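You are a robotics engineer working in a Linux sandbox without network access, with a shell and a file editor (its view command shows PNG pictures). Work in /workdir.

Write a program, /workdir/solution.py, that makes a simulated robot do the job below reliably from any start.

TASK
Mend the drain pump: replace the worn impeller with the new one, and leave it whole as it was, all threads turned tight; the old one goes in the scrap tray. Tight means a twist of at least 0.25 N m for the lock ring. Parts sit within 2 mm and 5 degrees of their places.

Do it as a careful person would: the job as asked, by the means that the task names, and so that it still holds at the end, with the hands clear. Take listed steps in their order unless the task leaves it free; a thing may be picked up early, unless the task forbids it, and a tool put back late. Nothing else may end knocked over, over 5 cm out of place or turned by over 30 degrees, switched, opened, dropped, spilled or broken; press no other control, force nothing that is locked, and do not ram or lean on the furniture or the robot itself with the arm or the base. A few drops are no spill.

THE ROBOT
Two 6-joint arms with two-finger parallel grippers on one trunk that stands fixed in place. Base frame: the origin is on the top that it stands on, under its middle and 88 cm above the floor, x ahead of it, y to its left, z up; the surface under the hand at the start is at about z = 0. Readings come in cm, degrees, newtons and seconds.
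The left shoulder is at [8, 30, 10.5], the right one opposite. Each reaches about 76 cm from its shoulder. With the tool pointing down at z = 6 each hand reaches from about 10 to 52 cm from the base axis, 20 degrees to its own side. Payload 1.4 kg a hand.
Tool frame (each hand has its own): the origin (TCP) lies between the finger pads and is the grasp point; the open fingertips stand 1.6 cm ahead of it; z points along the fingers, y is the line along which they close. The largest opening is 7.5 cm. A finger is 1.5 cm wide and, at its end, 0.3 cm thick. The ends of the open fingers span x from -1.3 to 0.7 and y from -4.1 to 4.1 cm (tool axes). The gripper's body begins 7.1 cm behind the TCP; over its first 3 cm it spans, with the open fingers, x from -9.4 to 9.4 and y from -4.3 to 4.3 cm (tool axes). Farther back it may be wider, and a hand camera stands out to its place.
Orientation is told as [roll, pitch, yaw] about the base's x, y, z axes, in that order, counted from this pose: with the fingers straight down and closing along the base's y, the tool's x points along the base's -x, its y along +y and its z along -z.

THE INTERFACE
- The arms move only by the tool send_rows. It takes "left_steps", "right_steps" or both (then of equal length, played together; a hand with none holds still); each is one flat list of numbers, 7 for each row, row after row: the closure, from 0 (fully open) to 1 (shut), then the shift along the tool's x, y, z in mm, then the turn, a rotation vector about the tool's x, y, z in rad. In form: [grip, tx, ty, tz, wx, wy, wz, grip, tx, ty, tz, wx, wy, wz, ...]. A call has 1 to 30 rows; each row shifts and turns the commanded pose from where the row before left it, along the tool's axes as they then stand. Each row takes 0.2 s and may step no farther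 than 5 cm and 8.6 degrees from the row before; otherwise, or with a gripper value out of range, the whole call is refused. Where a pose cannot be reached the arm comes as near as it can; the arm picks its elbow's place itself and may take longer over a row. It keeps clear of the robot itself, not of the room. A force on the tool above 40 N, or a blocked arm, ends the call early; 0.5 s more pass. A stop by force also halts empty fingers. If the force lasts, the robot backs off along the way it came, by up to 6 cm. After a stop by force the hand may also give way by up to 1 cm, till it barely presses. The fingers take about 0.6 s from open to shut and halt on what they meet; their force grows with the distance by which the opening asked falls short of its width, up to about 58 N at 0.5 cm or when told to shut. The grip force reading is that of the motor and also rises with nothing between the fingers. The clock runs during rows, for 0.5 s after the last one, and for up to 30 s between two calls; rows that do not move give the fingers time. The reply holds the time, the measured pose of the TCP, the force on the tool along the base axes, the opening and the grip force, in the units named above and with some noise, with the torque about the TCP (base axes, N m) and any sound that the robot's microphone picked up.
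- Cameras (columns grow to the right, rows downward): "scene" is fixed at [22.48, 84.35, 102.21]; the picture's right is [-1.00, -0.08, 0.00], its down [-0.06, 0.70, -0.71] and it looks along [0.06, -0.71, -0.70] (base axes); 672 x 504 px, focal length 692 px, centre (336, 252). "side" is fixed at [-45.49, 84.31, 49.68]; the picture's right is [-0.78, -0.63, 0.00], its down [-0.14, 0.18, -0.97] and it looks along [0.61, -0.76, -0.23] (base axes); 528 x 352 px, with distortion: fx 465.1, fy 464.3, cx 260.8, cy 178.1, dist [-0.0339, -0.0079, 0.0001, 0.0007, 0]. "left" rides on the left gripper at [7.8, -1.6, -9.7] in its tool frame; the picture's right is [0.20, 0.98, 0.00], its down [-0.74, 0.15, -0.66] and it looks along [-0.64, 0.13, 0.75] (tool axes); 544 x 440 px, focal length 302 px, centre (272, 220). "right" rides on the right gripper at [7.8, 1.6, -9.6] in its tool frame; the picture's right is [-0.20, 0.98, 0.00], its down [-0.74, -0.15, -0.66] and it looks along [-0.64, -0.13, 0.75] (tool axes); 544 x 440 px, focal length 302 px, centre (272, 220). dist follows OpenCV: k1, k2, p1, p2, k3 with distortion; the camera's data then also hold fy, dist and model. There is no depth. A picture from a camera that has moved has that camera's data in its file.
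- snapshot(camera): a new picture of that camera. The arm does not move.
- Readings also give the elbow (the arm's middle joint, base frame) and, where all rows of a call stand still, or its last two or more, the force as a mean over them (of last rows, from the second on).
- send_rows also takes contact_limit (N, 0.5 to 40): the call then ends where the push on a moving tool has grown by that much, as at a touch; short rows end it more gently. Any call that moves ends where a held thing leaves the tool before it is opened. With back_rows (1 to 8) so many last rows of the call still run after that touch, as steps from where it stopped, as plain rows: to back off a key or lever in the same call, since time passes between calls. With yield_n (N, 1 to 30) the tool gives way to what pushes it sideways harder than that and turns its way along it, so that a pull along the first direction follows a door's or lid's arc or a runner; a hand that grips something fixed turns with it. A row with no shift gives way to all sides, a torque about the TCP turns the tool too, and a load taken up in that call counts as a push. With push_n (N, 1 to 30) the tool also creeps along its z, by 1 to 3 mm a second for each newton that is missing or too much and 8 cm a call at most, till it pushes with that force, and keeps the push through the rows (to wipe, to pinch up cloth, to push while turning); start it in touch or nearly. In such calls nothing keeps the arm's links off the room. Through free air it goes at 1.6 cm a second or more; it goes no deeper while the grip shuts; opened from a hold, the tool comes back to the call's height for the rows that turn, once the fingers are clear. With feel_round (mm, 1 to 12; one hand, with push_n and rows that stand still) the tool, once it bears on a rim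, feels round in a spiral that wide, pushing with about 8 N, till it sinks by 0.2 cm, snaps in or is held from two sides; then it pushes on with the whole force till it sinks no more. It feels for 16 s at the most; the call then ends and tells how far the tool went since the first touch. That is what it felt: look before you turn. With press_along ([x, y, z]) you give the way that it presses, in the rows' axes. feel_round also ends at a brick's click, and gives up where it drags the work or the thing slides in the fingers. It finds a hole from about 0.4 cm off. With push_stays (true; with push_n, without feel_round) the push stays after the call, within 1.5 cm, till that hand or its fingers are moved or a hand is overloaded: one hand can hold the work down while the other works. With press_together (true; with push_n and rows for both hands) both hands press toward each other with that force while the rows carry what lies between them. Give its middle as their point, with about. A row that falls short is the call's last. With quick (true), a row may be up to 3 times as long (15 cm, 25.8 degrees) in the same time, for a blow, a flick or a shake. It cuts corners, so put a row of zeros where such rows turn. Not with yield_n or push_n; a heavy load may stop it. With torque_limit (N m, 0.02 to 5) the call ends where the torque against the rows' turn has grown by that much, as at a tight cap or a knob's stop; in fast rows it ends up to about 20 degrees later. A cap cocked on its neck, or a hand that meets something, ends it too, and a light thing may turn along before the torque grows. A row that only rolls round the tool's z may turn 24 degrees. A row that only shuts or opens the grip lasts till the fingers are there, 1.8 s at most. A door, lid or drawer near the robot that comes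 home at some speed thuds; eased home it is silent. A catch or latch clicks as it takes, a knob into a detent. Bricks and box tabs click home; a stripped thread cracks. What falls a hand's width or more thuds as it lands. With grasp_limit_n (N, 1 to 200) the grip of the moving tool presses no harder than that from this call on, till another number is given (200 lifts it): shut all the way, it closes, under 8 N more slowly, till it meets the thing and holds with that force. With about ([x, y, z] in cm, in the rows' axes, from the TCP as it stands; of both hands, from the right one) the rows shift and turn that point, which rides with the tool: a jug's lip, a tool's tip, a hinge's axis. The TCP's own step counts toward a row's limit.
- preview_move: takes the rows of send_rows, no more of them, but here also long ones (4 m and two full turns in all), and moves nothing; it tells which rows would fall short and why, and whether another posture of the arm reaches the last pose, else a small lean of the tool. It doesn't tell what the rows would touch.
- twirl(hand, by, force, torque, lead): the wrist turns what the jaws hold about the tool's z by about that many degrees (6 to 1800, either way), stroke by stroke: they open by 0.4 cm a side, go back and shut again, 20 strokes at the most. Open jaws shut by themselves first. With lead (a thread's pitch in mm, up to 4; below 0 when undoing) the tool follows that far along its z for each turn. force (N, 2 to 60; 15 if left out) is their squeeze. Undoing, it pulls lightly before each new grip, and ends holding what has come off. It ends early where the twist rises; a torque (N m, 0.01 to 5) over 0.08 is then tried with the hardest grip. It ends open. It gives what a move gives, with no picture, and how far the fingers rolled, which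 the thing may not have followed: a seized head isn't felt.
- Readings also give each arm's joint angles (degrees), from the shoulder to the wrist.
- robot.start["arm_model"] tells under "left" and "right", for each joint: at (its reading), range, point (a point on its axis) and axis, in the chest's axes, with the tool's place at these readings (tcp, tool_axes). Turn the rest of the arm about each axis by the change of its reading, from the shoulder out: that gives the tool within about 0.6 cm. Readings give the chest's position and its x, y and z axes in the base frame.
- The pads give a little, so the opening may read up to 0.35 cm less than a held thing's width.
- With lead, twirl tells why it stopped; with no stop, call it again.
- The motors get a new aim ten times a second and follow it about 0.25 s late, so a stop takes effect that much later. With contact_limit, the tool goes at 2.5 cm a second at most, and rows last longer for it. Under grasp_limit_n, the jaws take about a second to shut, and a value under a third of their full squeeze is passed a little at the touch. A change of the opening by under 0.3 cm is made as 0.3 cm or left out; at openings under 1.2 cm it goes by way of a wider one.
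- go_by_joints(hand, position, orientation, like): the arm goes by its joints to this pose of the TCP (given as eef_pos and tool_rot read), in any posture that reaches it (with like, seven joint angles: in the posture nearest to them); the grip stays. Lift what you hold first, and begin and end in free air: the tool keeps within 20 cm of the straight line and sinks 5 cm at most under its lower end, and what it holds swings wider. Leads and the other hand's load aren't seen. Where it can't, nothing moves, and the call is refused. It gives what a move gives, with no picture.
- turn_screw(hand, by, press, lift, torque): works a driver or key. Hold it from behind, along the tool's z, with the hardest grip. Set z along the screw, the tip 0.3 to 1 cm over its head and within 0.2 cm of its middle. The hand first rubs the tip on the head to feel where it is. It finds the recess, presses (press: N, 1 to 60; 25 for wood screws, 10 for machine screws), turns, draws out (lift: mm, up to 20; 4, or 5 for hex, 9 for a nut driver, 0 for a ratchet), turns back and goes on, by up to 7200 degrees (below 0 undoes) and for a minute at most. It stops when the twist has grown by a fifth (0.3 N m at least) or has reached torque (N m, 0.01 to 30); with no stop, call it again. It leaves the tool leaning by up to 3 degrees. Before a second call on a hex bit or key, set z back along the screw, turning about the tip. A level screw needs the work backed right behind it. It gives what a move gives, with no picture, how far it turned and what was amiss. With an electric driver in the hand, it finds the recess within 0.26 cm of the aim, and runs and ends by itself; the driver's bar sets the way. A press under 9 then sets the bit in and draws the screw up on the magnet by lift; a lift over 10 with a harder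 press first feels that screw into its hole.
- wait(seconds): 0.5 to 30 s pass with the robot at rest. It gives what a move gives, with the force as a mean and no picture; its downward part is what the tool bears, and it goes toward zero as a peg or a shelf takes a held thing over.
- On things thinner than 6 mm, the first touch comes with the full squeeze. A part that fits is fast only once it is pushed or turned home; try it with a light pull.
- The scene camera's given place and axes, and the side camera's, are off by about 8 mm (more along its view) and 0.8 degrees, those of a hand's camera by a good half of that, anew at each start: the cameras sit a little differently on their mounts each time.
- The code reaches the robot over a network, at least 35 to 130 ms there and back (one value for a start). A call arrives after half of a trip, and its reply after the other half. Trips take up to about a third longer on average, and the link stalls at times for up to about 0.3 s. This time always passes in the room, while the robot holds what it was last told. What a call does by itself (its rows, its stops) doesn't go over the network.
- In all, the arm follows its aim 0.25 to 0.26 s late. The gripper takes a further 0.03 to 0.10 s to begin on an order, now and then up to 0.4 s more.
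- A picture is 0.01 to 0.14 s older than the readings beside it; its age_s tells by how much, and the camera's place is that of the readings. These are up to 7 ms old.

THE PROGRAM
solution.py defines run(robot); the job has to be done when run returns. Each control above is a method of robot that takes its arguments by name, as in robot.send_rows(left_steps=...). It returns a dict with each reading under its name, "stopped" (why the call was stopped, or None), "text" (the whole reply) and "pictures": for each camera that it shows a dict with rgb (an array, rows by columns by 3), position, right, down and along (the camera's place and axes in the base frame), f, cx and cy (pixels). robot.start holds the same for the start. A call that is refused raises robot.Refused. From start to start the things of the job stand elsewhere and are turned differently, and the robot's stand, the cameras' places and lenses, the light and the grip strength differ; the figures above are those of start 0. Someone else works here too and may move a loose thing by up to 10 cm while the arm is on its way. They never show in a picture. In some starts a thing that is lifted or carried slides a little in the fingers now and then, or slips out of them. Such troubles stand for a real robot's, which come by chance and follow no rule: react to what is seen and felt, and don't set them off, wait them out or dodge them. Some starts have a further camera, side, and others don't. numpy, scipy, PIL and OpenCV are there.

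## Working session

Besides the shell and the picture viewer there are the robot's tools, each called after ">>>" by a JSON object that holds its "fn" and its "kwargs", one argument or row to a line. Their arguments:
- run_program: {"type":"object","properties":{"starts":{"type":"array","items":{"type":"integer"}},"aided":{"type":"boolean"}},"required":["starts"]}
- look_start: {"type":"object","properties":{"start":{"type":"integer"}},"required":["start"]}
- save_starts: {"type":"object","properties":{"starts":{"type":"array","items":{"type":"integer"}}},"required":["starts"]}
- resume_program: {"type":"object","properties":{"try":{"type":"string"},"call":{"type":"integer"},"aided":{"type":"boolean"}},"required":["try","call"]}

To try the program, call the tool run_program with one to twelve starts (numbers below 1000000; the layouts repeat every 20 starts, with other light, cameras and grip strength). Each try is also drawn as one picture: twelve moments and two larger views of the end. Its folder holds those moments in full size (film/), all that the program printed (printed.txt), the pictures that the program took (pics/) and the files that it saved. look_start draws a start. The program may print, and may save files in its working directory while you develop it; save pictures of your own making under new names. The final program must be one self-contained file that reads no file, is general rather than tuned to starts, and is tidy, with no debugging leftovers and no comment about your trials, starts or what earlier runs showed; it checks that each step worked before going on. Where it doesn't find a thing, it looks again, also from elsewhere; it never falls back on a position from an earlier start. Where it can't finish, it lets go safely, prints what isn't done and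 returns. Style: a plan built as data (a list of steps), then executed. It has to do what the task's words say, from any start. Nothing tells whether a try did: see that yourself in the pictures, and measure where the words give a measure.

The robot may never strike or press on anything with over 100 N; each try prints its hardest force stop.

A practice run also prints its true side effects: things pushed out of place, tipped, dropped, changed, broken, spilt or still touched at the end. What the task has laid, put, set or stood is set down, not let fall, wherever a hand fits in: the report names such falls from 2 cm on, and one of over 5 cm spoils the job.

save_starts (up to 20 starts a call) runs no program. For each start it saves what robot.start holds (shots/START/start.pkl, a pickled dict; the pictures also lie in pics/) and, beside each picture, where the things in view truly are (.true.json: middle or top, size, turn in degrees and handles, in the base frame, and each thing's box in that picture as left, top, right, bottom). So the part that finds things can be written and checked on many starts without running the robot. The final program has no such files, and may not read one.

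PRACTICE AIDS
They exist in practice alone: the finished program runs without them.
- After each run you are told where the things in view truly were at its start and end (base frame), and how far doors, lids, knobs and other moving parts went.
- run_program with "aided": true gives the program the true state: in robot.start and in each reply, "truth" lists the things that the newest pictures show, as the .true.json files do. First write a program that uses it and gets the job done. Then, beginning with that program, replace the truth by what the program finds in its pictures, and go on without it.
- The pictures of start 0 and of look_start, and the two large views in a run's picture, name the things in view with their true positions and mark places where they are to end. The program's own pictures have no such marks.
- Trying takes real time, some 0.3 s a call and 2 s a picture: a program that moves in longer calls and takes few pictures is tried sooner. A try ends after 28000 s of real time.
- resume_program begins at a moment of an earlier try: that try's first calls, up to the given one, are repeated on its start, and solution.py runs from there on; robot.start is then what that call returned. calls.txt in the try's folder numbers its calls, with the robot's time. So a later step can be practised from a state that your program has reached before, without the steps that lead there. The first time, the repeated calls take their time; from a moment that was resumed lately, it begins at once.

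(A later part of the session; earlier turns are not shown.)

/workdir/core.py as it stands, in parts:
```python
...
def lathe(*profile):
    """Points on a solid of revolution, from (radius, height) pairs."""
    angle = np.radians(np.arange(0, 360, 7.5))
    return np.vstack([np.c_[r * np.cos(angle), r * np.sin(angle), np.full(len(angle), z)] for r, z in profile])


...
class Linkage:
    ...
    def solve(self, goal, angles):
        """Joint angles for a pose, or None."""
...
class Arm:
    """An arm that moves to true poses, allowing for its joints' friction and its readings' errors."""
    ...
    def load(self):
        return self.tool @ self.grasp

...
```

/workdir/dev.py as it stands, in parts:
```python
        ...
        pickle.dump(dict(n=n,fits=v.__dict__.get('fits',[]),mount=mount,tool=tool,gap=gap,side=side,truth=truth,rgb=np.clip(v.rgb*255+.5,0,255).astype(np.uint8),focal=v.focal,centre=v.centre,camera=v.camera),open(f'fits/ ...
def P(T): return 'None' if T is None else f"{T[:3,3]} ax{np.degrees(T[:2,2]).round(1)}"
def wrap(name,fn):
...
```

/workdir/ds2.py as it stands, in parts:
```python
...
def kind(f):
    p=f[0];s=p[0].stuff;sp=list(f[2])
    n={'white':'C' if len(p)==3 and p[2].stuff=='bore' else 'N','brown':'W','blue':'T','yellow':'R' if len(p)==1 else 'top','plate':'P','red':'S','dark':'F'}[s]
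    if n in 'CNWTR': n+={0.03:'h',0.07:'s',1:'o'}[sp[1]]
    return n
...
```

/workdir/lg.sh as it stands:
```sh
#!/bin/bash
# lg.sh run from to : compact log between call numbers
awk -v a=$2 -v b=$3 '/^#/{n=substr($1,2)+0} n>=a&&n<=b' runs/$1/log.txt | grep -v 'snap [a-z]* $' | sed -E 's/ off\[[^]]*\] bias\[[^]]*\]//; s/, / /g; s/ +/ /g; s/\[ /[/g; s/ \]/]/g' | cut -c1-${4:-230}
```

```bash
cd /workdir && ./lg.sh 035_start18058 176 206 200 | grep -v -E 'File|\^|snap (left|right)$|sight_pump' | cut -c1-170; echo; ./lg.sh 035_start19059 190 222 200 | grep -v -E 'File|\^|snap (left|right)$|sight_pump' | cut -c1-170; K=CR python err.py 030 034 | cut -c1-60 | awk '/mean/{print;next}{printf "%s %s|", $2,$3}'
```

```text
#176 t274 l pick_up/close_on/relax n1 p[31.55 12.58 4.28] F[-0.6 0.2 0.2] T[0.0 -0.03 0.01] g3.9/0.0 
#177 t276 l grip n3 p[31.57 12.6 4.29] F[-0.3 -1.2 0.5] T[-0.01 0.03 0.01] g1.18/27.0 N[31.5 12.3 2.7]y152t1 
#178 t277 l pick_up/bring/go n2 p[31.65 12.62 4.92] F[0.0 -0.8 -2.5] T[-0.03 -0.02 0.01] g1.18/27.3 N[31.5 12.3 3.3]y152t1 
#179 t281 l lower_onto_pump/travel/go n16 p[32.42 -4.45 16.59] F[-3.6 2.4 -2.8] T[-0.02 -0.06 0.02] g1.18/27.2 N[32.1 -4.9 14.8]y134t1 
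 sight_load sup45 sh0.71 grasp[0.99 -0. 3.51] pitch-17.3 at[0.22 0.01 12.94] ax[-0.6 -0.]
#181 t282 l lower_onto_pump/bring/go n4 p[32.36 -4.36 15.66] F[2.2 -3.1 1.3] T[0.02 0.03 0.04] g1.18/26.9 N[32.0 -4.9 13.8]y134t1 
 sight_load sup47 sh0.75 grasp[1.01 -0.01 3.47] pitch-17.4 at[0.05 0.13 12.] ax[0. -0.7]
#183 t284 l lower_onto_pump/bring/go n4 p[32.46 -4.47 14.92] F[2.6 -3.0 2.7] T[0.04 -0.01 0.03] g1.18/26.9 N[32.0 -5.1 13.0]y134t1 
 sight_load sup49 sh0.78 grasp[1.03 -0.01 3.42] pitch-17.4 at[0.01 -0.05 11.27] ax[0.6 -0.7]
#185 t285 l lower_onto_pump/bring/go n4 p[32.47 -4.4 14.02] F[4.0 -4.1 1.9] T[0.04 0.03 0.01] g1.18/26.9 N[32.0 -5.0 12.1]y134t1 
 sight_load sup40 sh0.68 grasp[0.85 -0. 3.36] pitch-17.3 at[0.05 -0.09 10.5] ax[0.9 -1.1]
#187 t287 l lower_onto_pump/bring/go n4 p[32.32 -4.19 14.24] F[2.5 -4.0 3.0] T[0.05 0.04 -0.06] g1.18/26.9 N[31.8 -4.8 12.3]y134t1 
 sight_load sup39 sh0.66 grasp[0.85 -0. 3.36] pitch-17.4 at[-0.05 0.05 10.71] ax[0.6 -0.7]
#189 t290 l lower_onto_pump/bring/go n13 p[32.18 -4.07 13.52] F[1.5 -1.8 7.9] T[0.07 0.03 -0.02] g1.18/27.0 N[31.7 -4.7 11.7]y134t2 
#191 t292 l lower_onto_pump/bring/go n6 p[32.29 -4.28 16.16] F[-2.5 4.2 -2.4] T[-0.02 -0.03 -0.03] g1.18/26.6 N[31.9 -4.9 14.4]y134t1 
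!! the new impeller does not go home
#192 t294 l lower_onto_pump/travel/go n6 p[32.4 -4.23 16.68] F[-2.9 4.3 -2.8] T[-0.01 -0.03 -0.03] g1.18/26.6 N[31.9 -4.9 14.9]y134t1 
 sight_load sup45 sh0.71 grasp[1.02 -0.01 3.44] pitch-17.5 at[-0.03 0.08 13.11] ax[-0.3 0.4]
#194 t295 l lower_onto_pump/bring/go n4 p[32.32 -4.3 16.18] F[0.3 -0.3 1.4] T[0.03 0.06 -0.03] g1.18/26.8 N[31.9 -4.9 14.4]y134t1 
 sight_load sup46 sh0.73 grasp[1.02 -0.02 3.43] pitch-17.2 at[-0.04 0.07 12.61] ax[-0.3 0.5]
#196 t296 l lower_onto_pump/bring/go n4 p[32.37 -4.45 15.6] F[0.4 -0.3 1.3] T[0.04 0.01 -0.01] g1.18/26.7 N[32.0 -5.0 13.8]y134t0 
 sight_load sup46 sh0.73 grasp[1.02 -0.01 3.42] pitch-17.2 at[0.03 -0.02 12.03] ax[-0.3 0.4]
#198 t298 l lower_onto_pump/bring/go n4 p[32.42 -4.44 15.02] F[0.3 0.5 0.6] T[0.02 0.04 -0.01] g1.18/26.8 N[32.0 -5.0 13.2]y134t0 
 sight_load sup51 sh0.80 grasp[1.02 -0.01 3.42] pitch-17.2 at[0.04 -0.02 11.46] ax[-0. -0.]
#200 t302 l lower_onto_pump/bring/go n16 p[32.39 -4.42 12.22] F[2.0 -4.0 3.8] T[0.06 0.05 -0.01] g1.18/26.7 N[32.0 -5.0 10.4]y134t0 
#202 t303 l grip n3 p[32.43 -4.42 12.22] F[1.8 -2.5 2.9] T[0.11 0.09 -0.02] g1.15/60.0 
#203 t304 l lower_onto_pump/press_home/bear_down n4 p[32.42 -4.32 12.07] F[1.5 -3.0 12.6] T[0.05 0.03 0.06] g1.15/59.6 N[32.0 -5.0 10.3]y134t1 
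#204 t306 l lower_onto_pump/press_home/bear_down n4 p[32.38 -4.34 12.0] F[0.3 -0.5 15.3] T[0.0 -0.05 0.0] g1.15/60.1 
#205 t307 l lower_onto_pump/press_home/bear_down n4 p[32.34 -4.3 11.86] F[1.4 -0.7 18.0] T[0.13 0.01 0.01] g1.15/59.9 N[32.0 -5.0 10.3]y134t0 heard: snap
#206 t309 l lower_onto_pump/press_home/bear_down n5 p[32.43 -4.37 12.06] F[-2.8 1.9 -1.4] T[0.09 -0.01 0.0] g1.15/59.6 

#190 t301 l grip n3 p[33.19 15.87 4.85] F[0.4 0.0 0.5] T[0.03 -0.02 0.01] g1.2/21.7 
#191 t302 l pick_up/bring/go n3 p[33.03 15.91 5.58] F[-0.1 -0.5 -2.5] T[-0.04 -0.02 0.01] g1.2/21.7 N[33.1 16.7 3.3]y36t1 
#192 t307 l lower_onto_pump/travel/go n18 p[30.93 -6.44 16.71] F[-3.4 4.3 -3.4] T[0.0 0.0 0.06] g1.2/27.8 N[31.7 -5.2 14.2]y7t0 
 sight_load sup45 sh0.79 grasp[0.78 -0.01 3.38] pitch-15.4 at[-0.35 -0.15 12.51] ax[0.3 -0.3]
#194 t308 l lower_onto_pump/bring/go n4 p[31.17 -6.25 15.5] F[2.2 -4.2 1.2] T[0.04 0.06 0.06] g1.2/27.5 N[31.7 -5.2 12.9]y7t1 
 sight_load sup49 sh0.86 grasp[0.78 -0.02 3.35] pitch-15.0 at[-0.35 -0.12 11.24] ax[0.6 -0.9]
#196 t310 l lower_onto_pump/bring/go n4 p[31.59 -6.09 15.24] F[3.0 -5.1 3.2] T[0.03 0.02 0.0] g1.2/27.4 N[32.1 -5.0 12.6]y7t1 
 sight_load sup48 sh0.84 grasp[0.78 -0.02 3.33] pitch-14.7 at[0.06 0.03 10.97] ax[0.6 -0.7]
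#198 t311 l lower_onto_pump/bring/go n4 p[31.39 -6.21 14.82] F[3.9 -4.5 2.7] T[0.02 0.01 -0.03] g1.2/28.1 N[32.1 -4.9 12.2]y7t1 
 sight_load sup36 sh0.64 grasp[0.69 -0.01 3.41] pitch-14.2 at[0.11 -0. 10.49] ax[0.4 -0.7]
#200 t313 l lower_onto_pump/bring/go n4 p[31.3 -6.2 15.22] F[0.7 0.9 -1.3] T[-0.03 -0.05 -0.03] g1.2/28.2 N[32.0 -4.9 12.6]y8t1 
 sight_load sup48 sh0.83 grasp[0.77 -0.02 3.34] pitch-14.4 at[0.01 0.07 10.93] ax[0.5 -0.5]
#202 t316 l lower_onto_pump/bring/go n14 p[31.1 -5.98 14.21] F[1.9 -2.3 8.7] T[0.05 0.08 0.04] g1.2/28.6 N[31.8 -4.7 11.7]y8t1 
#204 t318 l lower_onto_pump/bring/go n6 p[31.4 -6.2 16.84] F[-3.1 5.5 -2.3] T[-0.07 -0.01 -0.03] g1.2/28.0 N[32.2 -5.0 14.4]y8t0 
!! the new impeller does not go home
#205 t320 l lower_onto_pump/travel/go n6 p[31.33 -6.24 17.36] F[-3.0 4.3 -3.2] T[0.02 -0.02 -0.06] g1.2/28.3 N[32.1 -5.0 14.9]y8t0 
 sight_load sup43 sh0.75 grasp[0.74 -0.02 3.41] pitch-14.4 at[0.15 -0.04 13.16] ax[-0.6 0.3]
#207 t322 l lower_onto_pump/bring/go n4 p[31.24 -6.2 15.63] F[2.4 -3.2 1.2] T[0.06 -0.02 0.04] g1.2/28.0 N[31.9 -4.9 13.1]y8t2 
 sight_load sup50 sh0.86 grasp[0.77 -0.02 3.34] pitch-14.5 at[-0.14 0.1 11.4] ax[0.9 -0.9]
#209 t323 l lower_onto_pump/bring/go n4 p[31.5 -6.32 15.31] F[3.2 -4.6 1.1] T[0.02 0.07 0.02] g1.2/28.1 N[32.1 -5.1 12.7]y8t1 
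 sight_load sup50 sh0.85 grasp[0.78 -0.02 3.33] pitch-14.5 at[0.03 -0.11 11.06] ax[0.7 -0.7]
#211 t325 l lower_onto_pump/bring/go n4 p[31.55 -6.31 14.69] F[3.1 -4.9 3.4] T[0.0 0.06 0.01] g1.2/28.0 N[32.1 -5.1 12.1]y8t2 
 sight_load sup40 sh0.70 grasp[0.72 -0.01 3.38] pitch-14.2 at[0.08 -0.17 10.39] ax[0.6 -0.8]
#213 t326 l lower_onto_pump/bring/go n4 p[31.4 -6.09 14.67] F[-0.7 0.2 -2.6] T[-0.03 -0.02 -0.05] g1.2/28.1 N[31.9 -4.9 12.1]y8t2 
 sight_load sup43 sh0.74 grasp[0.62 -0. 3.2] pitch-14.5 at[-0.03 0.03 10.62] ax[1. -1.5]
#215 t330 l lower_onto_pump/bring/go n13 p[31.43 -6.2 12.92] F[2.0 -4.0 5.6] T[0.09 0.04 0.03] g1.2/27.7 N[32.0 -5.0 10.4]y8t1 
#217 t331 l grip n3 p[31.45 -6.22 12.93] F[2.1 -4.0 5.9] T[0.12 0.07 0.01] g1.18/56.6 
#218 t332 l lower_onto_pump/press_home/bear_down n4 p[31.31 -6.24 12.67] F[-0.1 -0.3 9.1] T[0.02 0.02 -0.02] g1.18/57.1 
#219 t334 l lower_onto_pump/press_home/bear_down n4 p[31.34 -6.14 12.55] F[0.0 -0.7 14.8] T[0.04 0.05 -0.04] g1.18/56.8 N[32.0 -5.0 10.3]y8t1 
#220 t335 l lower_onto_pump/press_home/bear_down n4 p[31.28 -6.15 12.39] F[-1.5 0.8 17.0] T[0.15 0.06 -0.01] g1.18/57.1 heard: snap
#221 t337 l lower_onto_pump/press_home/bear_down n5 p[31.46 -6.16 12.72] F[-0.8 0.9 1.1] T[0.04 0.0 -0.07] g1.18/57.4 N[32.0 -5.0 10.3]y8t0 
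#222 t338 l lower_onto_pump/let_go/relax n1 p[31.45 -6.18 12.76] F[0.5 -0.9 1.0] T[0.05 0.04 -0.02] g1.18/57.2 
('C', 'r') 17 mean [-0.07 -0.01 -0.03 10.17] sd [0.1  0.06 0
[-0.07 0.05|[ 0.11|[ 0.08|[ 0.03|[ 0.06|[ 0.04|[-0.06 0.08|[-0.11 -0.08|[-0.17 0.03|[-0.25 0.|[-0.14 0.05|[-0.21 0.11|[-0.07 0.03|[-0.15 -0.09|[-0.13 -0.01|[-0.03 -0.09|[-0.1 -0.07|('N', 'l') 20 mean [ 0.15  0.01 -0.14 16.44] sd [0.08 0.02 0
('R', 'r') 17 mean [-0.14 -0.02  0.01 11.46] sd [0.08 0.09 0
[ 0.07|[-0.1 0.08|[-0.15 -0.|[-0.2 -0.09|[-0.13 -0.11|[-0.2 -0.07|[-0.19 0.04|[-0.01 -0.17|[-0.19 0.17|[-0.05 0.04|[-0.09 0.03|[-0.21 -0.1|[-0.23 0.04|[-0.09 0.02|[-0.17 0.07|[-0.15 -0.|[-0.2 -0.14|('T', 'l') 1 mean [ 0.24  0.12 -0.14 13.33] sd [0. 0. 0. 0.]
('T', 'r') 18 mean [ 0.03 -0.02 -0.    9.88] sd [0.16 0.08 0
```

```bash
cd /workdir && ls runs/035_start18058/*.pkl | xargs -n1 basename | tr '\n' ' '; python - <<'EOF'
s=open('dev.py').read()
if 'ofollow' not in s:
    s=s.replace("def P(T):","""ofollow=c.Arm.follow
def follow(self,path,*a,**k):
    first=self.angles.copy();st=self.friction.state.copy();c0=self.links.solve(self.command,first)
    r=ofollow(self,path,*a,**k)
    if len(path):
        c1=self.links.solve(self.command,self.angles)
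        JOINT.append(dict(n=self.robot.n,side=self.side,first=first,path=np.array(path),c0=c0,c1=c1,end=self.angles.copy(),state=st,touching=k.get('touching',False),rest=k.get('rest',2),stopped=r,held=self.held and self.held.name))
        pickle.dump(JOINT,open('joints.pkl','wb'))
    return r
JOINT=[]
c.Arm.follow=follow
def P(T):""")
open('dev.py','w').write(s)
EOF
head -c 600 runs/035_start18058/calls.txt; echo; sed -n 183,187p runs/035_start18058/calls.txt | cut -c1-600
```

```text
ck00_0.pkl ck01_3.pkl ck02_5.pkl ck03_9.pkl ck04_11.pkl ck05_76.pkl ck06_97.pkl ck07_117.pkl ck08_138.pkl ck09_162.pkl ck10_210.pkl ck11_236.pkl ck12_265.pkl ck13_290.pkl ck14_364.pkl ck15_366.pkl 1 4.2 s send_rows
2 4.2 s snapshot
3 4.5 s snapshot
4 7.8 s send_rows
5 7.9 s snapshot
6 10.2 s send_rows
7 14.6 s send_rows
8 14.6 s snapshot
9 14.9 s snapshot
10 17.9 s send_rows
11 18.0 s snapshot
12 21.1 s send_rows
13 24.5 s send_rows
14 24.7 s snapshot
15 26.4 s send_rows
16 26.5 s snapshot
17 28.1 s send_rows
18 28.1 s snapshot
19 29.5 s send_rows
20 29.6 s snapshot
21 30.8 s send_rows
22 31.6 s send_rows
23 33.5 s send_rows
24 39.1 s send_rows
25 39.9 s send_rows
26 41.2 s send_rows
27 46.8 s send_rows
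28 46.9 s snapshot
29 48.1 s send_rows
30 48.8 s send_rows
31 50.8 s send_rows
32 56
183 283.8 s send_rows
184 283.8 s snapshot
185 285.2 s send_rows
186 285.3 s snapshot
187 286.7 s send_rows
```

```bash
cd /workdir && echo '{"ckpt":"035_start18058/ck09_162.pkl","call":162,"stop":10}' > devcfg.json
```

```text
(no output)
```

>>> {"fn": "resume_program", "kwargs": {
  "try": "035_start18058",
  "call": 162,
  "aided": true
}}

```text
start 18058: the program ran to its end; ended at 302 s after 39 calls; force stops 0; side effects: none; picture: runs/036_start18058/film.png
truly, at the start (base frame, cm): coin trap middle [32.0, -5.0, 11.6], turned -90.0 degrees; inlet cover middle [32.0, -5.0, 13.0], turned -90.0 degrees; new impeller middle [31.4, 12.2, 2.7], turned 151.0 degrees; lock ring middle [32.0, -5.0, 11.0], turned -90.0 degrees; scrap top [39.0, -25.0, 1.3], turned -90.0 degrees; scrap tray middle [39.0, -25.0, 2.0], turned -90.0 degrees; wringer crank middle [34.5, 47.0, 14.5], turned to 0.0 degrees (shut 0.0, open 360.0); scrubbing brush middle [55.0, -35.0, 2.0], turned -165.0 degrees; wringer top roller middle [33.0, 47.0, 19.9], turned to -0.0 degrees (shut 0.0, open 360.0); crank washer crank middle [25.0, -41.0, 21.9], turned to -0.0 degrees (shut 0.0, open 360.0); drain pump middle [32.0, -5.0, 5.9], turned -90.0 degrees; pump board middle [33.0, -5.0, 1.0], turned -90.0 degrees; soap bar middle [58.0, -49.0, 1.7], turned -110.0 degrees; pump leaflet middle [57.0, -5.0, 14.3], turned -90.0 degrees; crank washer middle [25.0, -62.2, 12.0], turned 90.0 degrees
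truly, at the end (base frame, cm): coin trap middle [22.8, -16.0, 2.2], turned -93.0 degrees; inlet cover middle [23.2, 6.9, 2.7], turned -70.0 degrees; new impeller middle [32.0, -5.0, 10.3], turned 134.0 degrees; lock ring middle [27.8, -21.8, 1.9], turned -69.0 degrees; worn impeller middle [39.0, -25.3, 3.1], turned -126.0 degrees; scrap top [39.0, -25.0, 1.3], turned -90.0 degrees; drain pump middle [32.0, -5.0, 5.9], turned -90.0 degrees; crank washer crank middle [25.0, -41.0, 21.9], turned to -0.0 degrees (shut 0.0, open 360.0); pump board middle [33.0, -5.0, 1.0], turned -90.0 degrees; scrap tray middle [39.0, -25.0, 2.0], turned -90.0 degrees; pump leaflet middle [57.0, -5.0, 14.3], turned -90.0 degrees; scrubbing brush middle [55.0, -35.0, 2.0], turned -165.0 degrees; crank washer middle [25.0, -62.2, 12.0], turned 90.0 degrees; soap bar middle [58.0, -49.0, 1.7], turned -110.0 degrees
truly, parts that move: wringer crank turns from 0 (shut) to 360 (open) degrees: 0 at the start, 0 to 0 on the way, 0 at the end; wringer top roller turns from 0 (shut) to 360 (open) degrees: -0 at the start, -0 to -0 on the way, -0 at the end; crank washer crank turns from 0 (shut) to 360 (open) degrees: -0 at the start, -0 to -0 on the way, -0 at the end
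done 201 51s
```

```bash
cd /workdir && ./lg.sh 036_start18058 176 200 200 | grep -v -E 'File|\^|snap (left|right)$|sight_pump' | cut -c1-150; cat > jt.py <<'EOF'
import pickle,sys,numpy as np
np.set_printoptions(precision=2,suppress=True,linewidth=220,sign=' ',floatmode='fixed')
J=pickle.load(open(f'runs/{sys.argv[1]}/joints.pkl','rb'));a,b=map(int,sys.argv[2:4])
for j in J:
    if a<=j['n']<=b:
        print(j['n'],'want',j['path'][-1]-j['first'],'got',j['end']-j['first'],'\n    lag0',j['c0']-j['first'],'lag1',j['c1']-j['end'],'\n    off ',j['state'][:,0],'band',j['state'][:,1])
EOF
python jt.py 036_start18058 178 192
```

```text
#176 t274 l pick_up/close_on/relax n1 p[31.42 12.66 4.19] F[0.5 0.0 -0.4] T[-0.03 -0.02 0.03] g3.9/0.1 
#177 t276 l grip n3 p[31.41 12.65 4.19] F[-0.1 -0.6 0.0] T[0.01 -0.01 0.03] g1.18/30.0 N[31.5 12.3 2.7]y151t1 
#178 t277 l pick_up/bring/go n2 p[31.51 12.66 4.83] F[-1.5 -0.2 -1.1] T[-0.04 -0.04 0.01] g1.18/29.9 N[31.5 12.3 3.3]y151t1 
#179 t281 l lower_onto_pump/travel/go n16 p[32.26 -4.31 16.5] F[-3.1 2.9 -3.2] T[-0.02 -0.03 0.02] g1.18/29.4 N[32.1 -4.9 14.8]y134t1 
 sight_load sup47 sh0.80 grasp[0.83 -0.01 3.43] pitch-17.8 at[0.14 0.02 12.99] ax[-0.5 -0.]
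#181 t282 l lower_onto_pump/bring/go n4 p[32.26 -4.18 15.71] F[1.7 -3.0 1.5] T[0.05 0.05 0.03] g1.18/29.8 N[32.0 -4.9 14.0]y134t0 
 sight_load sup44 sh0.76 grasp[0.83 -0.01 3.41] pitch-17.6 at[-0.02 0.13 12.18] ax[-0.1 -0.3]
#183 t284 l lower_onto_pump/bring/go n4 p[32.31 -4.26 15.32] F[1.4 -1.6 2.1] T[0.04 0.01 0.02] g1.18/30.1 N[32.0 -5.0 13.6]y134t0 
 sight_load sup47 sh0.81 grasp[0.84 -0.01 3.38] pitch-17.4 at[-0.02 -0.04 11.82] ax[0.2 -0.1]
#185 t285 l lower_onto_pump/bring/go n4 p[32.25 -4.11 14.29] F[1.6 -3.2 0.7] T[0.02 0.03 -0.07] g1.18/30.0 N[31.8 -4.9 12.5]y134t1 
 sight_load sup48 sh0.83 grasp[0.75 -0. 3.44] pitch-17.1 at[-0.1 0.1 10.73] ax[0.5 -0.8]
#187 t287 l lower_onto_pump/bring/go n4 p[32.41 -4.36 14.7] F[-0.5 0.4 -1.5] T[0.04 -0.01 0.01] g1.18/30.4 N[32.0 -5.1 12.9]y134t0 
 sight_load sup48 sh0.81 grasp[0.82 -0.01 3.4] pitch-17.1 at[0.06 -0.12 11.14] ax[0.2 -0.1]
#189 t288 l lower_onto_pump/bring/go n4 p[32.36 -4.23 14.44] F[2.4 -3.7 0.6] T[0.01 0.03 -0.04] g1.18/29.9 N[32.0 -5.0 12.7]y134t1 
 sight_load sup51 sh0.86 grasp[0.83 -0.01 3.37] pitch-17.0 at[-0.02 -0.01 10.94] ax[0.3 -0.3]
#191 t292 l lower_onto_pump/bring/go n14 p[32.38 -4.27 12.1] F[2.2 -2.9 4.5] T[0.04 -0.01 0.02] g1.18/30.3 N[32.0 -5.0 10.4]y134t0 
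#193 t293 l grip n3 p[32.39 -4.27 12.1] F[1.7 -2.2 3.5] T[0.1 0.05 -0.02] g1.15/59.5 
#194 t294 l lower_onto_pump/press_home/bear_down n4 p[32.31 -4.25 11.96] F[0.8 -2.7 12.3] T[0.03 -0.04 -0.01] g1.15/60.2 
#195 t296 l lower_onto_pump/press_home/bear_down n4 p[32.28 -4.24 11.86] F[0.2 -0.4 15.2] T[0.01 -0.06 0.01] g1.15/60.0 N[32.0 -5.0 10.3]y134t0 
#196 t297 l lower_onto_pump/press_home/bear_down n4 p[32.28 -4.16 11.74] F[-0.6 -0.9 18.5] T[0.21 0.08 -0.04] g1.15/60.2 heard: snap
#197 t299 l lower_onto_pump/press_home/bear_down n5 p[32.33 -4.26 11.89] F[1.1 -1.8 7.4] T[0.11 -0.01 -0.02] g1.15/59.9 
#198 t299 l lower_onto_pump/let_go/relax n1 p[32.33 -4.25 11.99] F[-0.2 -0.3 0.2] T[0.07 0.0 0.0] g1.15/59.7 
#199 t301 l grip n3 p[32.28 -4.29 12.0] F[0.2 -0.6 0.5] T[0.05 0.01 -0.05] g2.34/0.1 
#200 t302 l lower_onto_pump/let_go/go n5 p[32.18 -4.16 16.74] F[-3.2 4.1 -2.0] T[-0.04 -0.01 0.01] g2.34/0.0 
178 want [-0.00 -0.70 -1.63  2.33 -0.00 -0.00] got [-0.16 -0.03 -1.54  1.87 -0.10 -0.07] 
    lag0 [ 0.06 -0.08 -0.17  0.04 -0.07 -0.03] lag1 [ 0.01 -1.44 -1.22  1.17  0.02  0.04] 
    off  [-0.13 -0.07 -0.15  0.00 -0.07 -0.04] band [ 0.28  0.69  1.01  0.75  0.67  0.71]
179 want [ 18.47  28.11 -63.95  35.04  -0.57   0.55] got [ 18.24  27.53 -63.66  34.85  -0.52   0.53] 
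    lag0 [ 0.01 -1.44 -1.22  1.17  0.02  0.04] lag1 [ 0.39  1.21 -1.47  0.96 -0.81 -0.73] 
    off  [-0.13 -0.07 -0.15  0.00 -0.07 -0.04] band [ 0.28  0.69  1.01  0.75  0.67  0.71]
181 want [-0.05 -0.49  2.62 -1.80 -0.53 -0.31] got [-0.17 -0.25  2.21 -1.33 -0.25 -0.27] 
    lag0 [ 0.39  1.21 -1.47  0.96 -0.81 -0.73] lag1 [-0.06 -0.94  1.28 -1.23 -1.05 -0.77] 
    off  [-0.07  0.04 -0.23  0.07 -0.09 -0.03] band [ 0.31  0.72  1.06  0.79  0.68  0.71]
183 want [-0.05 -0.31  1.64 -1.49 -0.28  0.01] got [-0.10 -0.04  0.99 -0.93 -0.27  0.09] 
    lag0 [-0.06 -0.94  1.28 -1.23 -1.05 -0.77] lag1 [-0.11 -1.07  1.58 -1.41 -0.82 -0.04] 
    off  [-0.07 -0.03 -0.15 -0.02 -0.14 -0.04] band [ 0.31  0.78  1.10  0.84  0.71  0.71]
185 want [-0.01 -0.70  2.12 -1.62  0.11  0.12] got [ 0.00  0.04  2.24 -1.30  0.19  0.08] 
    lag0 [-0.11 -1.07  1.58 -1.41 -0.82 -0.04] lag1 [-0.12 -1.57  1.00 -1.34  0.42  0.68] 
    off  [-0.07 -0.03 -0.04 -0.11 -0.13 -0.04] band [ 0.31  0.78  1.14  0.88  0.71  0.71]
187 want [-0.07 -0.62 -0.26 -0.10 -0.09  0.06] got [-0.06  0.02 -0.90 -0.02 -0.24  0.05] 
    lag0 [-0.12 -1.57  1.00 -1.34  0.42  0.68] lag1 [-0.25 -1.41 -0.64 -0.91 -0.47  0.31] 
    off  [-0.07 -0.03 -0.06 -0.16 -0.13 -0.04] band [ 0.31  0.78  1.14  0.90  0.71  0.71]
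189 want [-0.01 -0.62  0.73 -0.31  0.09  0.16] got [-0.01 -0.08  0.69 -0.22  0.15  0.08] 
    lag0 [-0.25 -1.41 -0.64 -0.91 -0.47  0.31] lag1 [-0.11 -1.36  1.18 -1.15  0.32  0.71] 
    off  [-0.07 -0.03  0.06 -0.16 -0.13 -0.04] band [ 0.31  0.78  1.06  0.90  0.71  0.71]
191 want [-0.01 -1.85  8.91 -7.48  0.05  0.02] got [ 0.07 -2.17  8.86 -7.60  0.14 -0.02] 
    lag0 [-0.11 -1.36  1.18 -1.15  0.32  0.71] lag1 [-0.15 -0.48  1.15 -0.92  0.08  0.12] 
    off  [-0.07 -0.03  0.07 -0.18 -0.13 -0.04] band [ 0.31  0.78  1.07  0.90  0.71  0.71]
```

```bash
cd /workdir && cat > t23.py <<'EOF'
import glob,os,pickle,numpy as np,core as c,sf,ds2
from numpy.linalg import inv
np.set_printoptions(precision=3,suppress=True)
V={'Ch':{'a':[c.Piece(c.lathe((2.37,0),(2.37,.3)),'white'),c.Piece(c.lathe((1.62,.3),(1.62,3.3),(1.48,3.6)),'white'),c.Piece(c.lathe((1.25,3.6)),'bore')],
         'b':[c.Piece(c.lathe((2.35,0),(2.35,.3)),'white'),*c.COVER.pieces[1:]],
         'c':[c.Piece(c.lathe((2.35,0),(2.35,.3)),'white'),c.Piece(c.lathe((1.6,.3),(1.6,3.3),(1.47,3.6)),'white'),c.Piece(c.lathe((1.25,3.6)),'bore')]},
   'Rh':{'a':[c.Piece(c.lathe((2.89,0),(2.95,2.)),'yellow')],'b':[c.Piece(c.lathe((2.92,0),(2.92,2.)),'yellow')],'c':[c.Piece(c.lathe((2.87,0),(2.98,2.)),'yellow')]}}
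O={}
for r in sorted(glob.glob('runs/035*')):
    run=os.path.basename(r);ck={int(os.path.basename(p)[2:4]):int(os.path.basename(p)[5:-4]) for p in glob.glob(r+'/ck*.pkl')}
    for f in sorted(glob.glob(r+'/fits/*.pkl')):
        n=int(os.path.basename(f)[:-4])
        if not ck[11]<n<ck[13]: continue
        v,d=sf.load(run,n)
        for x in d['fits'][:2]:
            k=ds2.kind(x)
            if k in V and x[-1].share>.6:
                base=v.fit(x[0],x[-1].pose,*x[2:7]);W=d['tool']@inv(d['mount'])
                h=d['tool'][:2,3]-[6,-30];h/=np.linalg.norm(h)
                for name,P in V[k].items():
                    g=v.fit(P,x[-1].pose,*x[2:7]);e=(W@g.pose)[:3,3]-(W@base.pose)[:3,3]
                    O.setdefault((k,name),[]).append([e[:2]@h,e[2],g.share-base.share])
for k,a in O.items(): print(k,len(a),np.mean(a,0),np.std(a,0))
EOF
python t23.py; K=R python err.py 035
```

```text
('Ch', 'a') 84 [-0.073  0.066  0.011] [0.006 0.014 0.017]
('Ch', 'b') 84 [-0.126  0.104  0.009] [0.009 0.022 0.026]
('Ch', 'c') 84 [-0.12   0.099  0.011] [0.01  0.024 0.023]
('Rh', 'a') 65 [-0.067  0.06  -0.003] [0.008 0.008 0.022]
('Rh', 'b') 65 [-0.052  0.078 -0.006] [0.011 0.01  0.025]
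('Rh', 'c') 65 [-0.063  0.029 -0.018] [0.016 0.013 0.024]
('C', 'r') 12 mean [-0.13 -0.01  0.05 11.51] sd [0.05 0.04 0.03 0.99]
('N', 'l') 12 mean [ 0.06  0.   -0.04 18.66] sd [0.07 0.03 0.04 3.36]
('R', 'r') 12 mean [-0.12 -0.   -0.   11.52] sd [0.1  0.04 0.05 1.3 ]
     035_start14054 [-0.16 -0.03  0.01  9.98] 5
     035_start19059 [-0.08 -0.03 -0.05 10.07] 7
     035_start13053 [-0.04 -0.04  0.02 10.17] 3
     035_start15055 [-0.23  0.04 -0.03 10.42] 6
     035_start11046 [-0.07 -0.   -0.02 10.7 ] 4
     035_start1040 [-0.04  0.08  0.12 10.72] 5
     035_start2041 [-0.24 -0.05 -0.   11.3 ] 4
     035_start17057 [-0.23  0.01  0.01 12.53] 3
     035_start18058 [-0.09 -0.02  0.02 12.73] 3
     035_start5044 [-0.03  0.04 -0.   12.8 ] 4
     035_start12052 [-0.25 -0.03 -0.01 13.32] 4
     035_start16056 [ 0.05 -0.04 -0.09 13.54] 5
('T', 'r') 12 mean [-0.02 -0.01  0.04  9.48] sd [0.03 0.02 0.02 0.43]
```

```bash
cd /workdir && K=C python err.py 029 030 034 | grep -v "^('[NRT]"
```

```text
('C', 'r') 28 mean [-0.03 -0.02 -0.07  9.83] sd [0.11 0.06 0.17 1.61]
     030_start35 [-0.07  0.05  0.14  6.03] 3
     029_start34 [ 0.13 -0.09 -0.27  7.2 ] 3
     029_start32 [ 0.02 -0.05 -0.09  7.31] 7
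     030_start20 [ 0.11 -0.1  -0.37  7.8 ] 6
     030_start48 [ 0.08 -0.08 -0.41  8.07] 3
     029_start31 [ 0.07 -0.01 -0.21  8.47] 3
     030_start23 [ 0.03 -0.   -0.2   8.5 ] 3
     029_start22 [-0.01  0.01 -0.21  8.74] 7
     029_start25 [ 0.01 -0.01 -0.2   8.85] 4
     029_start27 [ 0.18  0.05 -0.28  8.91] 9
     029_start28 [ 0.07  0.02 -0.21  9.03] 4
     030_start31 [ 0.06 -0.05 -0.21  9.33] 7
     030_start33 [ 0.04  0.02 -0.08  9.94] 10
     029_start37 [ 0.09 -0.13 -0.2  10.28] 4
     030_start21 [-0.06  0.08  0.15 10.51] 7
     029_start26 [-0.17 -0.05  0.09 10.67] 3
     034_start4043 [-0.11 -0.08  0.   10.77] 4
     034_start10051 [-0.17  0.03  0.08 10.87] 3
     034_start6045 [-0.25  0.    0.16 10.87] 3
     034_start38 [-0.14  0.05  0.01 10.9 ] 3
     030_start46 [-0.21  0.11  0.18 10.92] 5
     034_start9050 [-0.07  0.03  0.05 11.22] 4
     034_start7047 [-0.15 -0.09  0.08 11.3 ] 3
     029_start30 [-0.03 -0.03  0.04 11.4 ] 3
     034_start36 [-0.13 -0.01 -0.05 11.49] 7
     029_start24 [-0.03  0.03  0.06 11.57] 3
     030_start39 [-0.03 -0.09 -0.03 12.03] 3
     034_start3042 [-0.1  -0.07  0.01 12.27] 3
```

```bash
cd /workdir && ./lg.sh 035_start15055 314 452 200 | grep -v -E 'File|\^|snap (left|right)$|sight_pump|relax|grip_ring/go' | sed -E 's/ p\[[^]]*\]//; s/tighten_ring\///' | cut -c1-150 | awk 'NR>16' | grep -v ' grip n3' | head -80
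```

```text
#342 t484 r wind_tight/go n6 F[-4.1 -4.1 -0.6] T[0.17 -0.17 0.07] g5.78/55.0 R[32.1 -5.0 11.5]y175t0 
#343 t485 r wind_tight/go n5 F[-5.1 -4.3 0.3] T[0.33 -0.44 0.08] g5.78/55.1 R[32.1 -5.0 11.5]y172t0 
#344 t487 r wind_tight/go n5 F[-4.3 -2.9 0.2] T[0.36 -0.63 0.09] g5.78/54.9 R[32.1 -5.0 11.5]y170t0 
#345 t488 r wind_tight/go n5 F[-2.5 -1.9 0.5] T[-0.02 0.04 0.08] g5.78/54.8 R[32.1 -5.0 11.5]y168t0 
#346 t490 r wind_tight/go n5 F[-3.7 -3.1 0.0] T[0.26 -0.31 0.06] g5.78/54.3 R[32.1 -5.0 11.5]y165t0 
#347 t492 r wind_tight/go n5 F[-3.3 -3.1 0.6] T[-0.04 -0.05 0.09] g5.78/54.9 R[32.1 -5.0 11.5]y163t0 
#348 t493 r wind_tight/go n5 F[-3.4 -3.7 0.2] T[0.01 0.04 0.08] g5.78/55.3 R[32.1 -5.0 11.5]y160t0 
#349 t495 r wind_tight/go n5 F[-3.0 -2.6 -0.3] T[-0.02 -0.03 0.06] g5.78/55.1 R[32.1 -5.0 11.5]y158t0 
#350 t496 r wind_tight/go n5 F[-4.1 -3.0 -0.3] T[-0.02 -0.02 0.07] g5.78/55.3 R[32.1 -5.0 11.5]y155t0 
#351 t498 r wind_tight/go n5 F[-4.9 -3.5 0.5] T[0.17 -0.48 0.08] g5.78/54.7 R[32.1 -5.0 11.5]y152t0 
#352 t500 r wind_tight/go n5 F[-2.3 -0.9 -0.1] T[-0.23 0.03 0.09] g5.78/54.3 R[32.1 -5.0 11.5]y150t0 
#353 t501 r wind_tight/go n5 F[-2.5 -3.0 -0.8] T[-0.04 0.02 0.1] g5.78/54.8 R[32.1 -5.0 11.5]y148t0 
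#354 t503 r wind_tight/go n5 F[-3.8 -3.6 -1.2] T[0.21 -0.01 0.07] g5.78/54.8 R[32.1 -5.0 11.5]y145t0 
#355 t504 r wind_tight/go n5 F[1.4 3.6 1.1] T[-0.2 0.24 0.09] g5.78/55.5 R[32.1 -5.0 11.5]y143t0 
#356 t506 r wind_tight/go n5 F[-2.7 -2.0 0.4] T[-0.12 0.36 0.07] g5.78/54.5 R[32.1 -5.0 11.5]y141t0 
#357 t508 r wind_tight/go n5 F[-3.1 -2.2 0.0] T[-0.08 0.34 0.08] g5.78/54.8 R[32.1 -5.0 11.5]y138t0 
#358 t509 r wind_tight/go n5 F[-3.6 -2.8 0.6] T[-0.05 0.34 0.04] g5.78/54.6 R[32.1 -5.0 11.5]y135t0 
#359 t511 r wind_tight/go n5 F[-2.4 -2.6 0.5] T[0.15 0.47 0.07] g5.78/55.4 R[32.1 -5.0 11.5]y133t0 
#360 t512 r wind_tight/go n5 F[-1.8 -1.9 -0.2] T[0.15 0.05 0.07] g5.78/55.3 R[32.1 -5.0 11.5]y130t0 
#361 t514 r wind_tight/go n5 F[3.6 4.5 3.4] T[-0.12 0.4 0.09] g5.78/54.9 R[32.1 -5.0 11.5]y128t0 
#362 t516 r wind_tight/go n5 F[1.8 1.3 1.6] T[0.04 0.49 0.07] g5.78/54.8 R[32.1 -5.0 11.4]y126t0 
#365 t522 r swing/go n19 F[2.2 2.8 0.8] T[0.02 0.08 -0.03] g7.49/0.0 
 sight_seated [-0.07 -0.03 10.36] ax[-0.2 -0.] sup95 sh0.84
#370 t532 r swing/go n25 F[1.8 4.1 0.9] T[-0.01 -0.12 0.09] g5.78/44.1 T[32.1 -4.9 11.6]y-91t0 C[32.1 -4.9 13.0]y-88t0 N[32.0 -5.0 10.3]y17t0 R[32.0 -
#373 t540 r swing/go n24 F[2.8 2.2 1.4] T[-0.03 0.09 -0.02] g7.49/0.1 
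 sight_seated [-0.07 -0. 10.26] ax[-0.1 -0.2] sup97 sh0.86
#378 t550 r swing/go n25 F[3.6 3.5 1.6] T[-0.08 0.14 0.07] g5.78/43.6 R[32.0 -5.0 11.3]y-93t0 
#381 t558 r swing/go n24 F[2.0 2.5 1.3] T[-0.01 0.03 -0.06] g7.46/0.1 
 sight_seated [-0.06 -0.03 10.19] ax[0.1 0.1] sup97 sh0.85
#386 t567 r swing/go n25 F[2.7 3.9 2.4] T[-0.15 -0.18 0.07] g5.78/42.8 R[32.0 -5.0 11.2]y157t0 
#389 t575 r swing/go n24 F[2.1 3.5 0.4] T[-0.04 0.05 -0.1] g7.49/0.0 
 sight_seated [-0.07 -0.01 10.08] ax[-0. -0.] sup97 sh0.86
#394 t580 r swing/go n25 F[-1.4 -1.9 1.0] T[0.89 -0.77 -0.11] g5.71/43.9 N[32.1 -4.9 10.3]y17t0 R[32.1 -4.9 11.2]y149t0 stopped in row 4 : the torque 
#397 t584 r wind_tight/swing/go n7 F[-3.1 -2.6 -1.8] T[0.03 -0.03 0.01] g7.49/0.0 
#402 t590 r wind_tight/go n6 F[-2.1 -1.8 0.3] T[-0.15 0.42 0.08] g5.78/54.6 R[32.0 -5.0 11.2]y145t0 
#403 t592 r wind_tight/go n5 F[-3.2 -1.3 -0.6] T[-0.15 0.48 0.03] g5.78/54.8 R[32.0 -5.0 11.2]y142t0 
#404 t593 r wind_tight/go n5 F[-1.6 -1.3 0.0] T[-0.23 0.5 0.07] g5.78/55.8 R[32.0 -5.0 11.2]y140t0 
#405 t595 r wind_tight/go n6 F[-2.5 -4.1 -0.1] T[0.09 0.07 0.08] g5.78/55.2 R[32.0 -5.0 11.2]y137t0 
#406 t597 r wind_tight/go n5 F[-1.7 -2.8 -0.2] T[-0.14 0.31 0.09] g5.78/54.9 R[32.0 -5.0 11.2]y135t0 
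#407 t598 r wind_tight/go n5 F[-3.3 -2.6 0.9] T[0.03 0.02 0.04] g5.78/55.2 R[32.0 -5.0 11.2]y132t0 
#408 t600 r wind_tight/go n5 F[-3.4 -2.4 0.8] T[0.02 -0.01 0.09] g5.78/55.0 R[32.0 -5.0 11.2]y130t0 
#409 t602 r wind_tight/go n5 F[-3.1 -3.2 -0.1] T[0.0 0.01 0.06] g5.78/54.7 R[32.0 -5.0 11.2]y127t0 
#410 t603 r wind_tight/go n5 F[-3.3 -2.1 -0.5] T[-0.17 0.27 0.1] g5.78/54.4 R[32.0 -5.0 11.1]y125t0 
#411 t605 r wind_tight/go n5 F[-2.5 -1.8 0.0] T[-0.08 0.22 0.09] g5.78/54.7 R[32.0 -5.0 11.1]y122t0 
#412 t606 r wind_tight/go n5 F[-3.1 -0.8 -0.2] T[-0.17 0.29 0.09] g5.78/54.9 R[32.0 -5.0 11.1]y120t0 
#413 t608 r wind_tight/go n5 F[-3.6 -1.9 0.0] T[-0.01 0.23 0.07] g5.78/55.3 R[32.0 -5.0 11.1]y117t0 
#414 t610 r wind_tight/go n5 F[-3.5 -2.6 0.1] T[0.09 0.11 0.07] g5.78/54.9 R[32.0 -5.0 11.1]y114t0 
#415 t611 r wind_tight/go n5 F[-3.2 -3.3 -0.3] T[0.1 0.11 0.06] g5.78/54.8 R[32.0 -5.0 11.1]y112t0 
#416 t613 r wind_tight/go n5 F[-2.5 -2.5 -2.9] T[-0.05 0.31 0.08] g5.78/55.4 R[32.0 -5.0 11.1]y109t0 
#417 t614 r wind_tight/go n5 F[-1.4 -2.1 -0.5] T[0.06 0.52 0.07] g5.78/55.4 R[32.0 -5.0 11.1]y107t0 
#418 t616 r wind_tight/go n5 F[-2.9 -3.4 0.1] T[0.11 0.18 0.08] g5.78/55.2 R[32.0 -5.0 11.1]y104t0 
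#419 t618 r wind_tight/go n5 F[3.5 4.6 3.0] T[0.0 0.35 0.07] g5.78/54.8 R[32.0 -5.0 11.1]y102t0 
#420 t619 r wind_tight/go n5 F[-2.5 -2.6 0.0] T[0.11 0.29 0.08] g5.78/55.3 R[32.0 -5.0 11.1]y99t0 
#421 t621 r wind_tight/go n5 F[-2.1 -1.9 0.7] T[0.13 0.23 0.07] g5.78/55.5 R[32.0 -5.0 11.1]y97t0 
#422 t622 r wind_tight/go n5 F[-1.3 -1.5 0.6] T[0.06 0.28 0.12] g5.78/55.2 R[32.0 -5.0 11.1]y94t0 
#425 t629 r swing/go n19 F[2.8 3.3 1.3] T[0.0 0.02 -0.01] g7.49/0.0 
 sight_seated [-0.08 -0.02 10.03] ax[-0.2 -0.3] sup99 sh0.85
#430 t641 r swing/go n25 F[4.4 4.6 2.9] T[-0.19 0.22 0.06] g5.78/43.5 R[32.0 -5.0 11.0]y-15t0 
#433 t648 r swing/go n24 F[3.4 3.7 1.6] T[-0.01 0.08 -0.01] g7.46/0.1 
 sight_seated [-0.06 -0. 9.92] ax[0.2 -0.] sup97 sh0.84
#438 t656 r swing/go n25 F[0.5 1.5 -0.6] T[0.0 -0.57 -0.16] g5.78/43.2 R[32.0 -5.0 11.0]y-65t0 stopped in row 13 : the torque grew by the amount asked
#441 t660 r wind_tight/swing/go n6 F[2.2 3.0 1.1] T[-0.02 0.02 -0.03] g7.49/0.0 
#446 t666 r wind_tight/go n6 F[-6.4 -4.7 0.8] T[0.55 -0.73 0.69] g5.81/55.3 C[32.1 -4.9 13.0]y-89t0 N[32.0 -4.9 10.3]y17t0 R[32.0 -4.9 11.0]y-66t0 P[3
#447 t667 r wind_tight/go n6 F[-4.0 -4.7 0.4] T[0.19 -0.33 0.88] g5.81/54.7 R[32.0 -4.9 11.0]y-67t0 
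#448 t669 r wind_tight/go n6 F[-5.0 -5.9 -0.6] T[0.46 -0.63 1.05] g5.81/55.0 T[32.1 -4.9 11.6]y-92t0 C[32.1 -4.9 13.0]y-90t0 R[32.0 -4.9 11.0]y-68t0 
 sight_seated [-0.04 0.03 9.9] ax[-0.1 -0.1] sup93 sh0.83
== 14 see that the worn impeller lies in the scrap tray 1056s [-0.02 -0.18 -0.24 -0.18 -0.02 0.96 0.47 1.32 1.05 0.96 0.62 0.56]
#452 t678 r survey/travel/go n26 F[1.0 0.6 1.8] T[-0.04 -0.06 0.02] g7.49/0.1 
```

```bash
cd /workdir && ./lg.sh 035_start19059 378 415 200 | grep -v -E 'File|\^|snap (left|right)$|sight_pump|relax|grip_ring/go' | sed -E 's/ p\[[^]]*\]//; s/tighten_ring\///' | cut -c1-150
```

```text
#378 t563 r swing/go n24 F[2.0 1.8 1.8] T[0.01 0.02 -0.06] g7.48/0.0 
 sight_seated [-0.08 -0.01 10.04] ax[0. -0.1] sup95 sh0.83
#382 t567 r grip n3 F[-0.4 -1.1 -0.3] T[0.23 -0.14 -0.01] g5.8/44.0 
#383 t574 r swing/go n25 F[2.9 2.3 0.0] T[0.15 0.03 0.08] g5.8/44.8 R[32.0 -4.9 11.1]y12t0 
#385 t576 r grip n3 F[-0.4 -0.3 -0.4] T[0.0 0.05 0.0] g7.49/0.0 
#386 t581 r swing/go n24 F[3.3 1.6 2.0] T[-0.01 -0.02 -0.02] g7.49/0.1 
 sight_seated [-0.08 -0.01 9.94] ax[-0.2 0.2] sup97 sh0.84
#390 t585 r grip n3 F[0.5 0.8 0.4] T[-0.08 0.16 -0.01] g5.78/45.2 
#391 t591 r swing/go n25 F[1.1 0.4 -0.4] T[0.07 -0.11 -0.12] g5.78/45.5 R[32.0 -4.9 11.0]y-74t0 stopped in row 20 : the torque grew by the amount aske
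#393 t593 r grip n3 F[0.6 1.1 1.1] T[-0.03 0.02 -0.01] g7.48/0.1 
#394 t596 r wind_tight/swing/go n14 F[3.3 2.7 1.6] T[-0.02 0.01 -0.05] g7.48/0.1 
#398 t600 r grip n3 F[1.5 0.5 0.5] T[-0.16 0.42 0.06] g5.73/56.8 
#399 t601 r wind_tight/go n5 F[-1.4 -4.7 -0.3] T[0.15 0.06 0.3] g5.73/57.5 C[32.0 -4.9 13.0]y-101t0 R[32.0 -4.9 11.0]y-76t0 
#400 t603 r wind_tight/go n5 F[-0.4 -4.1 1.0] T[-0.07 0.07 0.33] g5.73/57.4 C[32.0 -4.9 13.0]y-102t0 R[32.0 -4.9 11.0]y-78t0 
#401 t605 r wind_tight/go n5 F[-2.8 -5.0 -0.6] T[0.2 -0.05 0.32] g5.73/56.8 T[32.0 -4.9 11.6]y-64t0 C[32.1 -4.9 13.0]y-103t0 R[32.0 -4.9 11.0]y-81t0 
#402 t606 r wind_tight/go n5 F[-1.4 -3.6 0.2] T[-0.05 0.09 0.36] g5.73/56.5 C[32.1 -4.9 13.0]y-104t0 R[32.0 -4.9 11.0]y-83t0 
#403 t608 r wind_tight/go n6 F[-1.5 -3.6 0.2] T[-0.17 0.32 0.44] g5.73/57.2 T[32.0 -4.9 11.6]y-65t0 C[32.1 -4.9 13.0]y-105t0 R[32.0 -4.9 11.0]y-85t0 
#404 t610 r wind_tight/go n6 F[-3.3 -4.5 0.0] T[0.31 -0.5 0.51] g5.73/56.6 T[32.0 -4.9 11.6]y-66t0 C[32.1 -4.9 13.0]y-107t0 R[32.0 -4.9 11.0]y-88t0 
#405 t612 r wind_tight/go n6 F[-5.1 -4.6 0.2] T[0.1 -0.54 0.55] g5.71/56.2 C[32.1 -4.9 13.0]y-108t0 R[32.0 -4.9 11.0]y-90t0 
#406 t614 r wind_tight/go n6 F[-4.6 -3.8 0.4] T[-0.02 -0.27 0.59] g5.73/56.9 T[32.0 -4.9 11.6]y-67t0 C[32.1 -4.9 13.0]y-110t0 R[32.0 -4.9 11.0]y-92t0 
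#407 t615 r wind_tight/go n6 F[-2.3 -3.3 1.1] T[-0.01 -0.34 0.73] g5.73/56.7 T[32.0 -4.9 11.6]y-68t0 C[32.1 -4.9 13.0]y-111t0 R[32.0 -4.9 11.0]y-94t0 
#408 t617 r wind_tight/go n6 F[-4.0 -4.2 0.2] T[-0.11 -0.48 0.8] g5.71/56.6 C[32.1 -4.9 13.0]y-113t0 R[32.0 -4.9 11.0]y-95t0 
#409 t619 r wind_tight/go n6 F[-4.4 -3.5 -0.6] T[0.09 -0.66 0.91] g5.73/56.8 T[32.0 -4.9 11.6]y-69t0 C[32.1 -4.9 13.0]y-115t0 R[32.0 -4.9 11.0]y-97t0 
#410 t621 r wind_tight/go n6 F[-4.6 -4.4 -0.5] T[-0.17 -0.55 0.94] g5.73/56.7 T[32.0 -4.9 11.6]y-70t0 C[32.1 -4.9 13.0]y-116t0 R[32.0 -4.9 11.0]y-99t0
#411 t622 r wind_tight/go n6 F[-3.9 -4.0 0.2] T[-0.26 -0.38 1.07] g5.73/57.3 T[32.0 -4.9 11.6]y-71t0 C[32.1 -4.9 13.0]y-118t0 R[32.0 -4.9 11.0]y-101t0
#413 t625 r grip n3 F[1.6 0.7 1.3] T[0.02 0.01 -0.06] g7.5/0.1 
 sight_seated [-0.04 0.01 9.9] ax[-0. 0.8] sup101 sh0.87
== 14 see that the worn impeller lies in the scrap tray 887s [0.08 -0.05 -0.46 0.11 -0.08 0.84 0.22 1.16 0.99 0.64 0.73 0.73]
#415 t630 r survey/travel/go n22 F[1.8 -0.5 2.9] T[-0.07 -0.04 0.01] g7.5/0.1 
```

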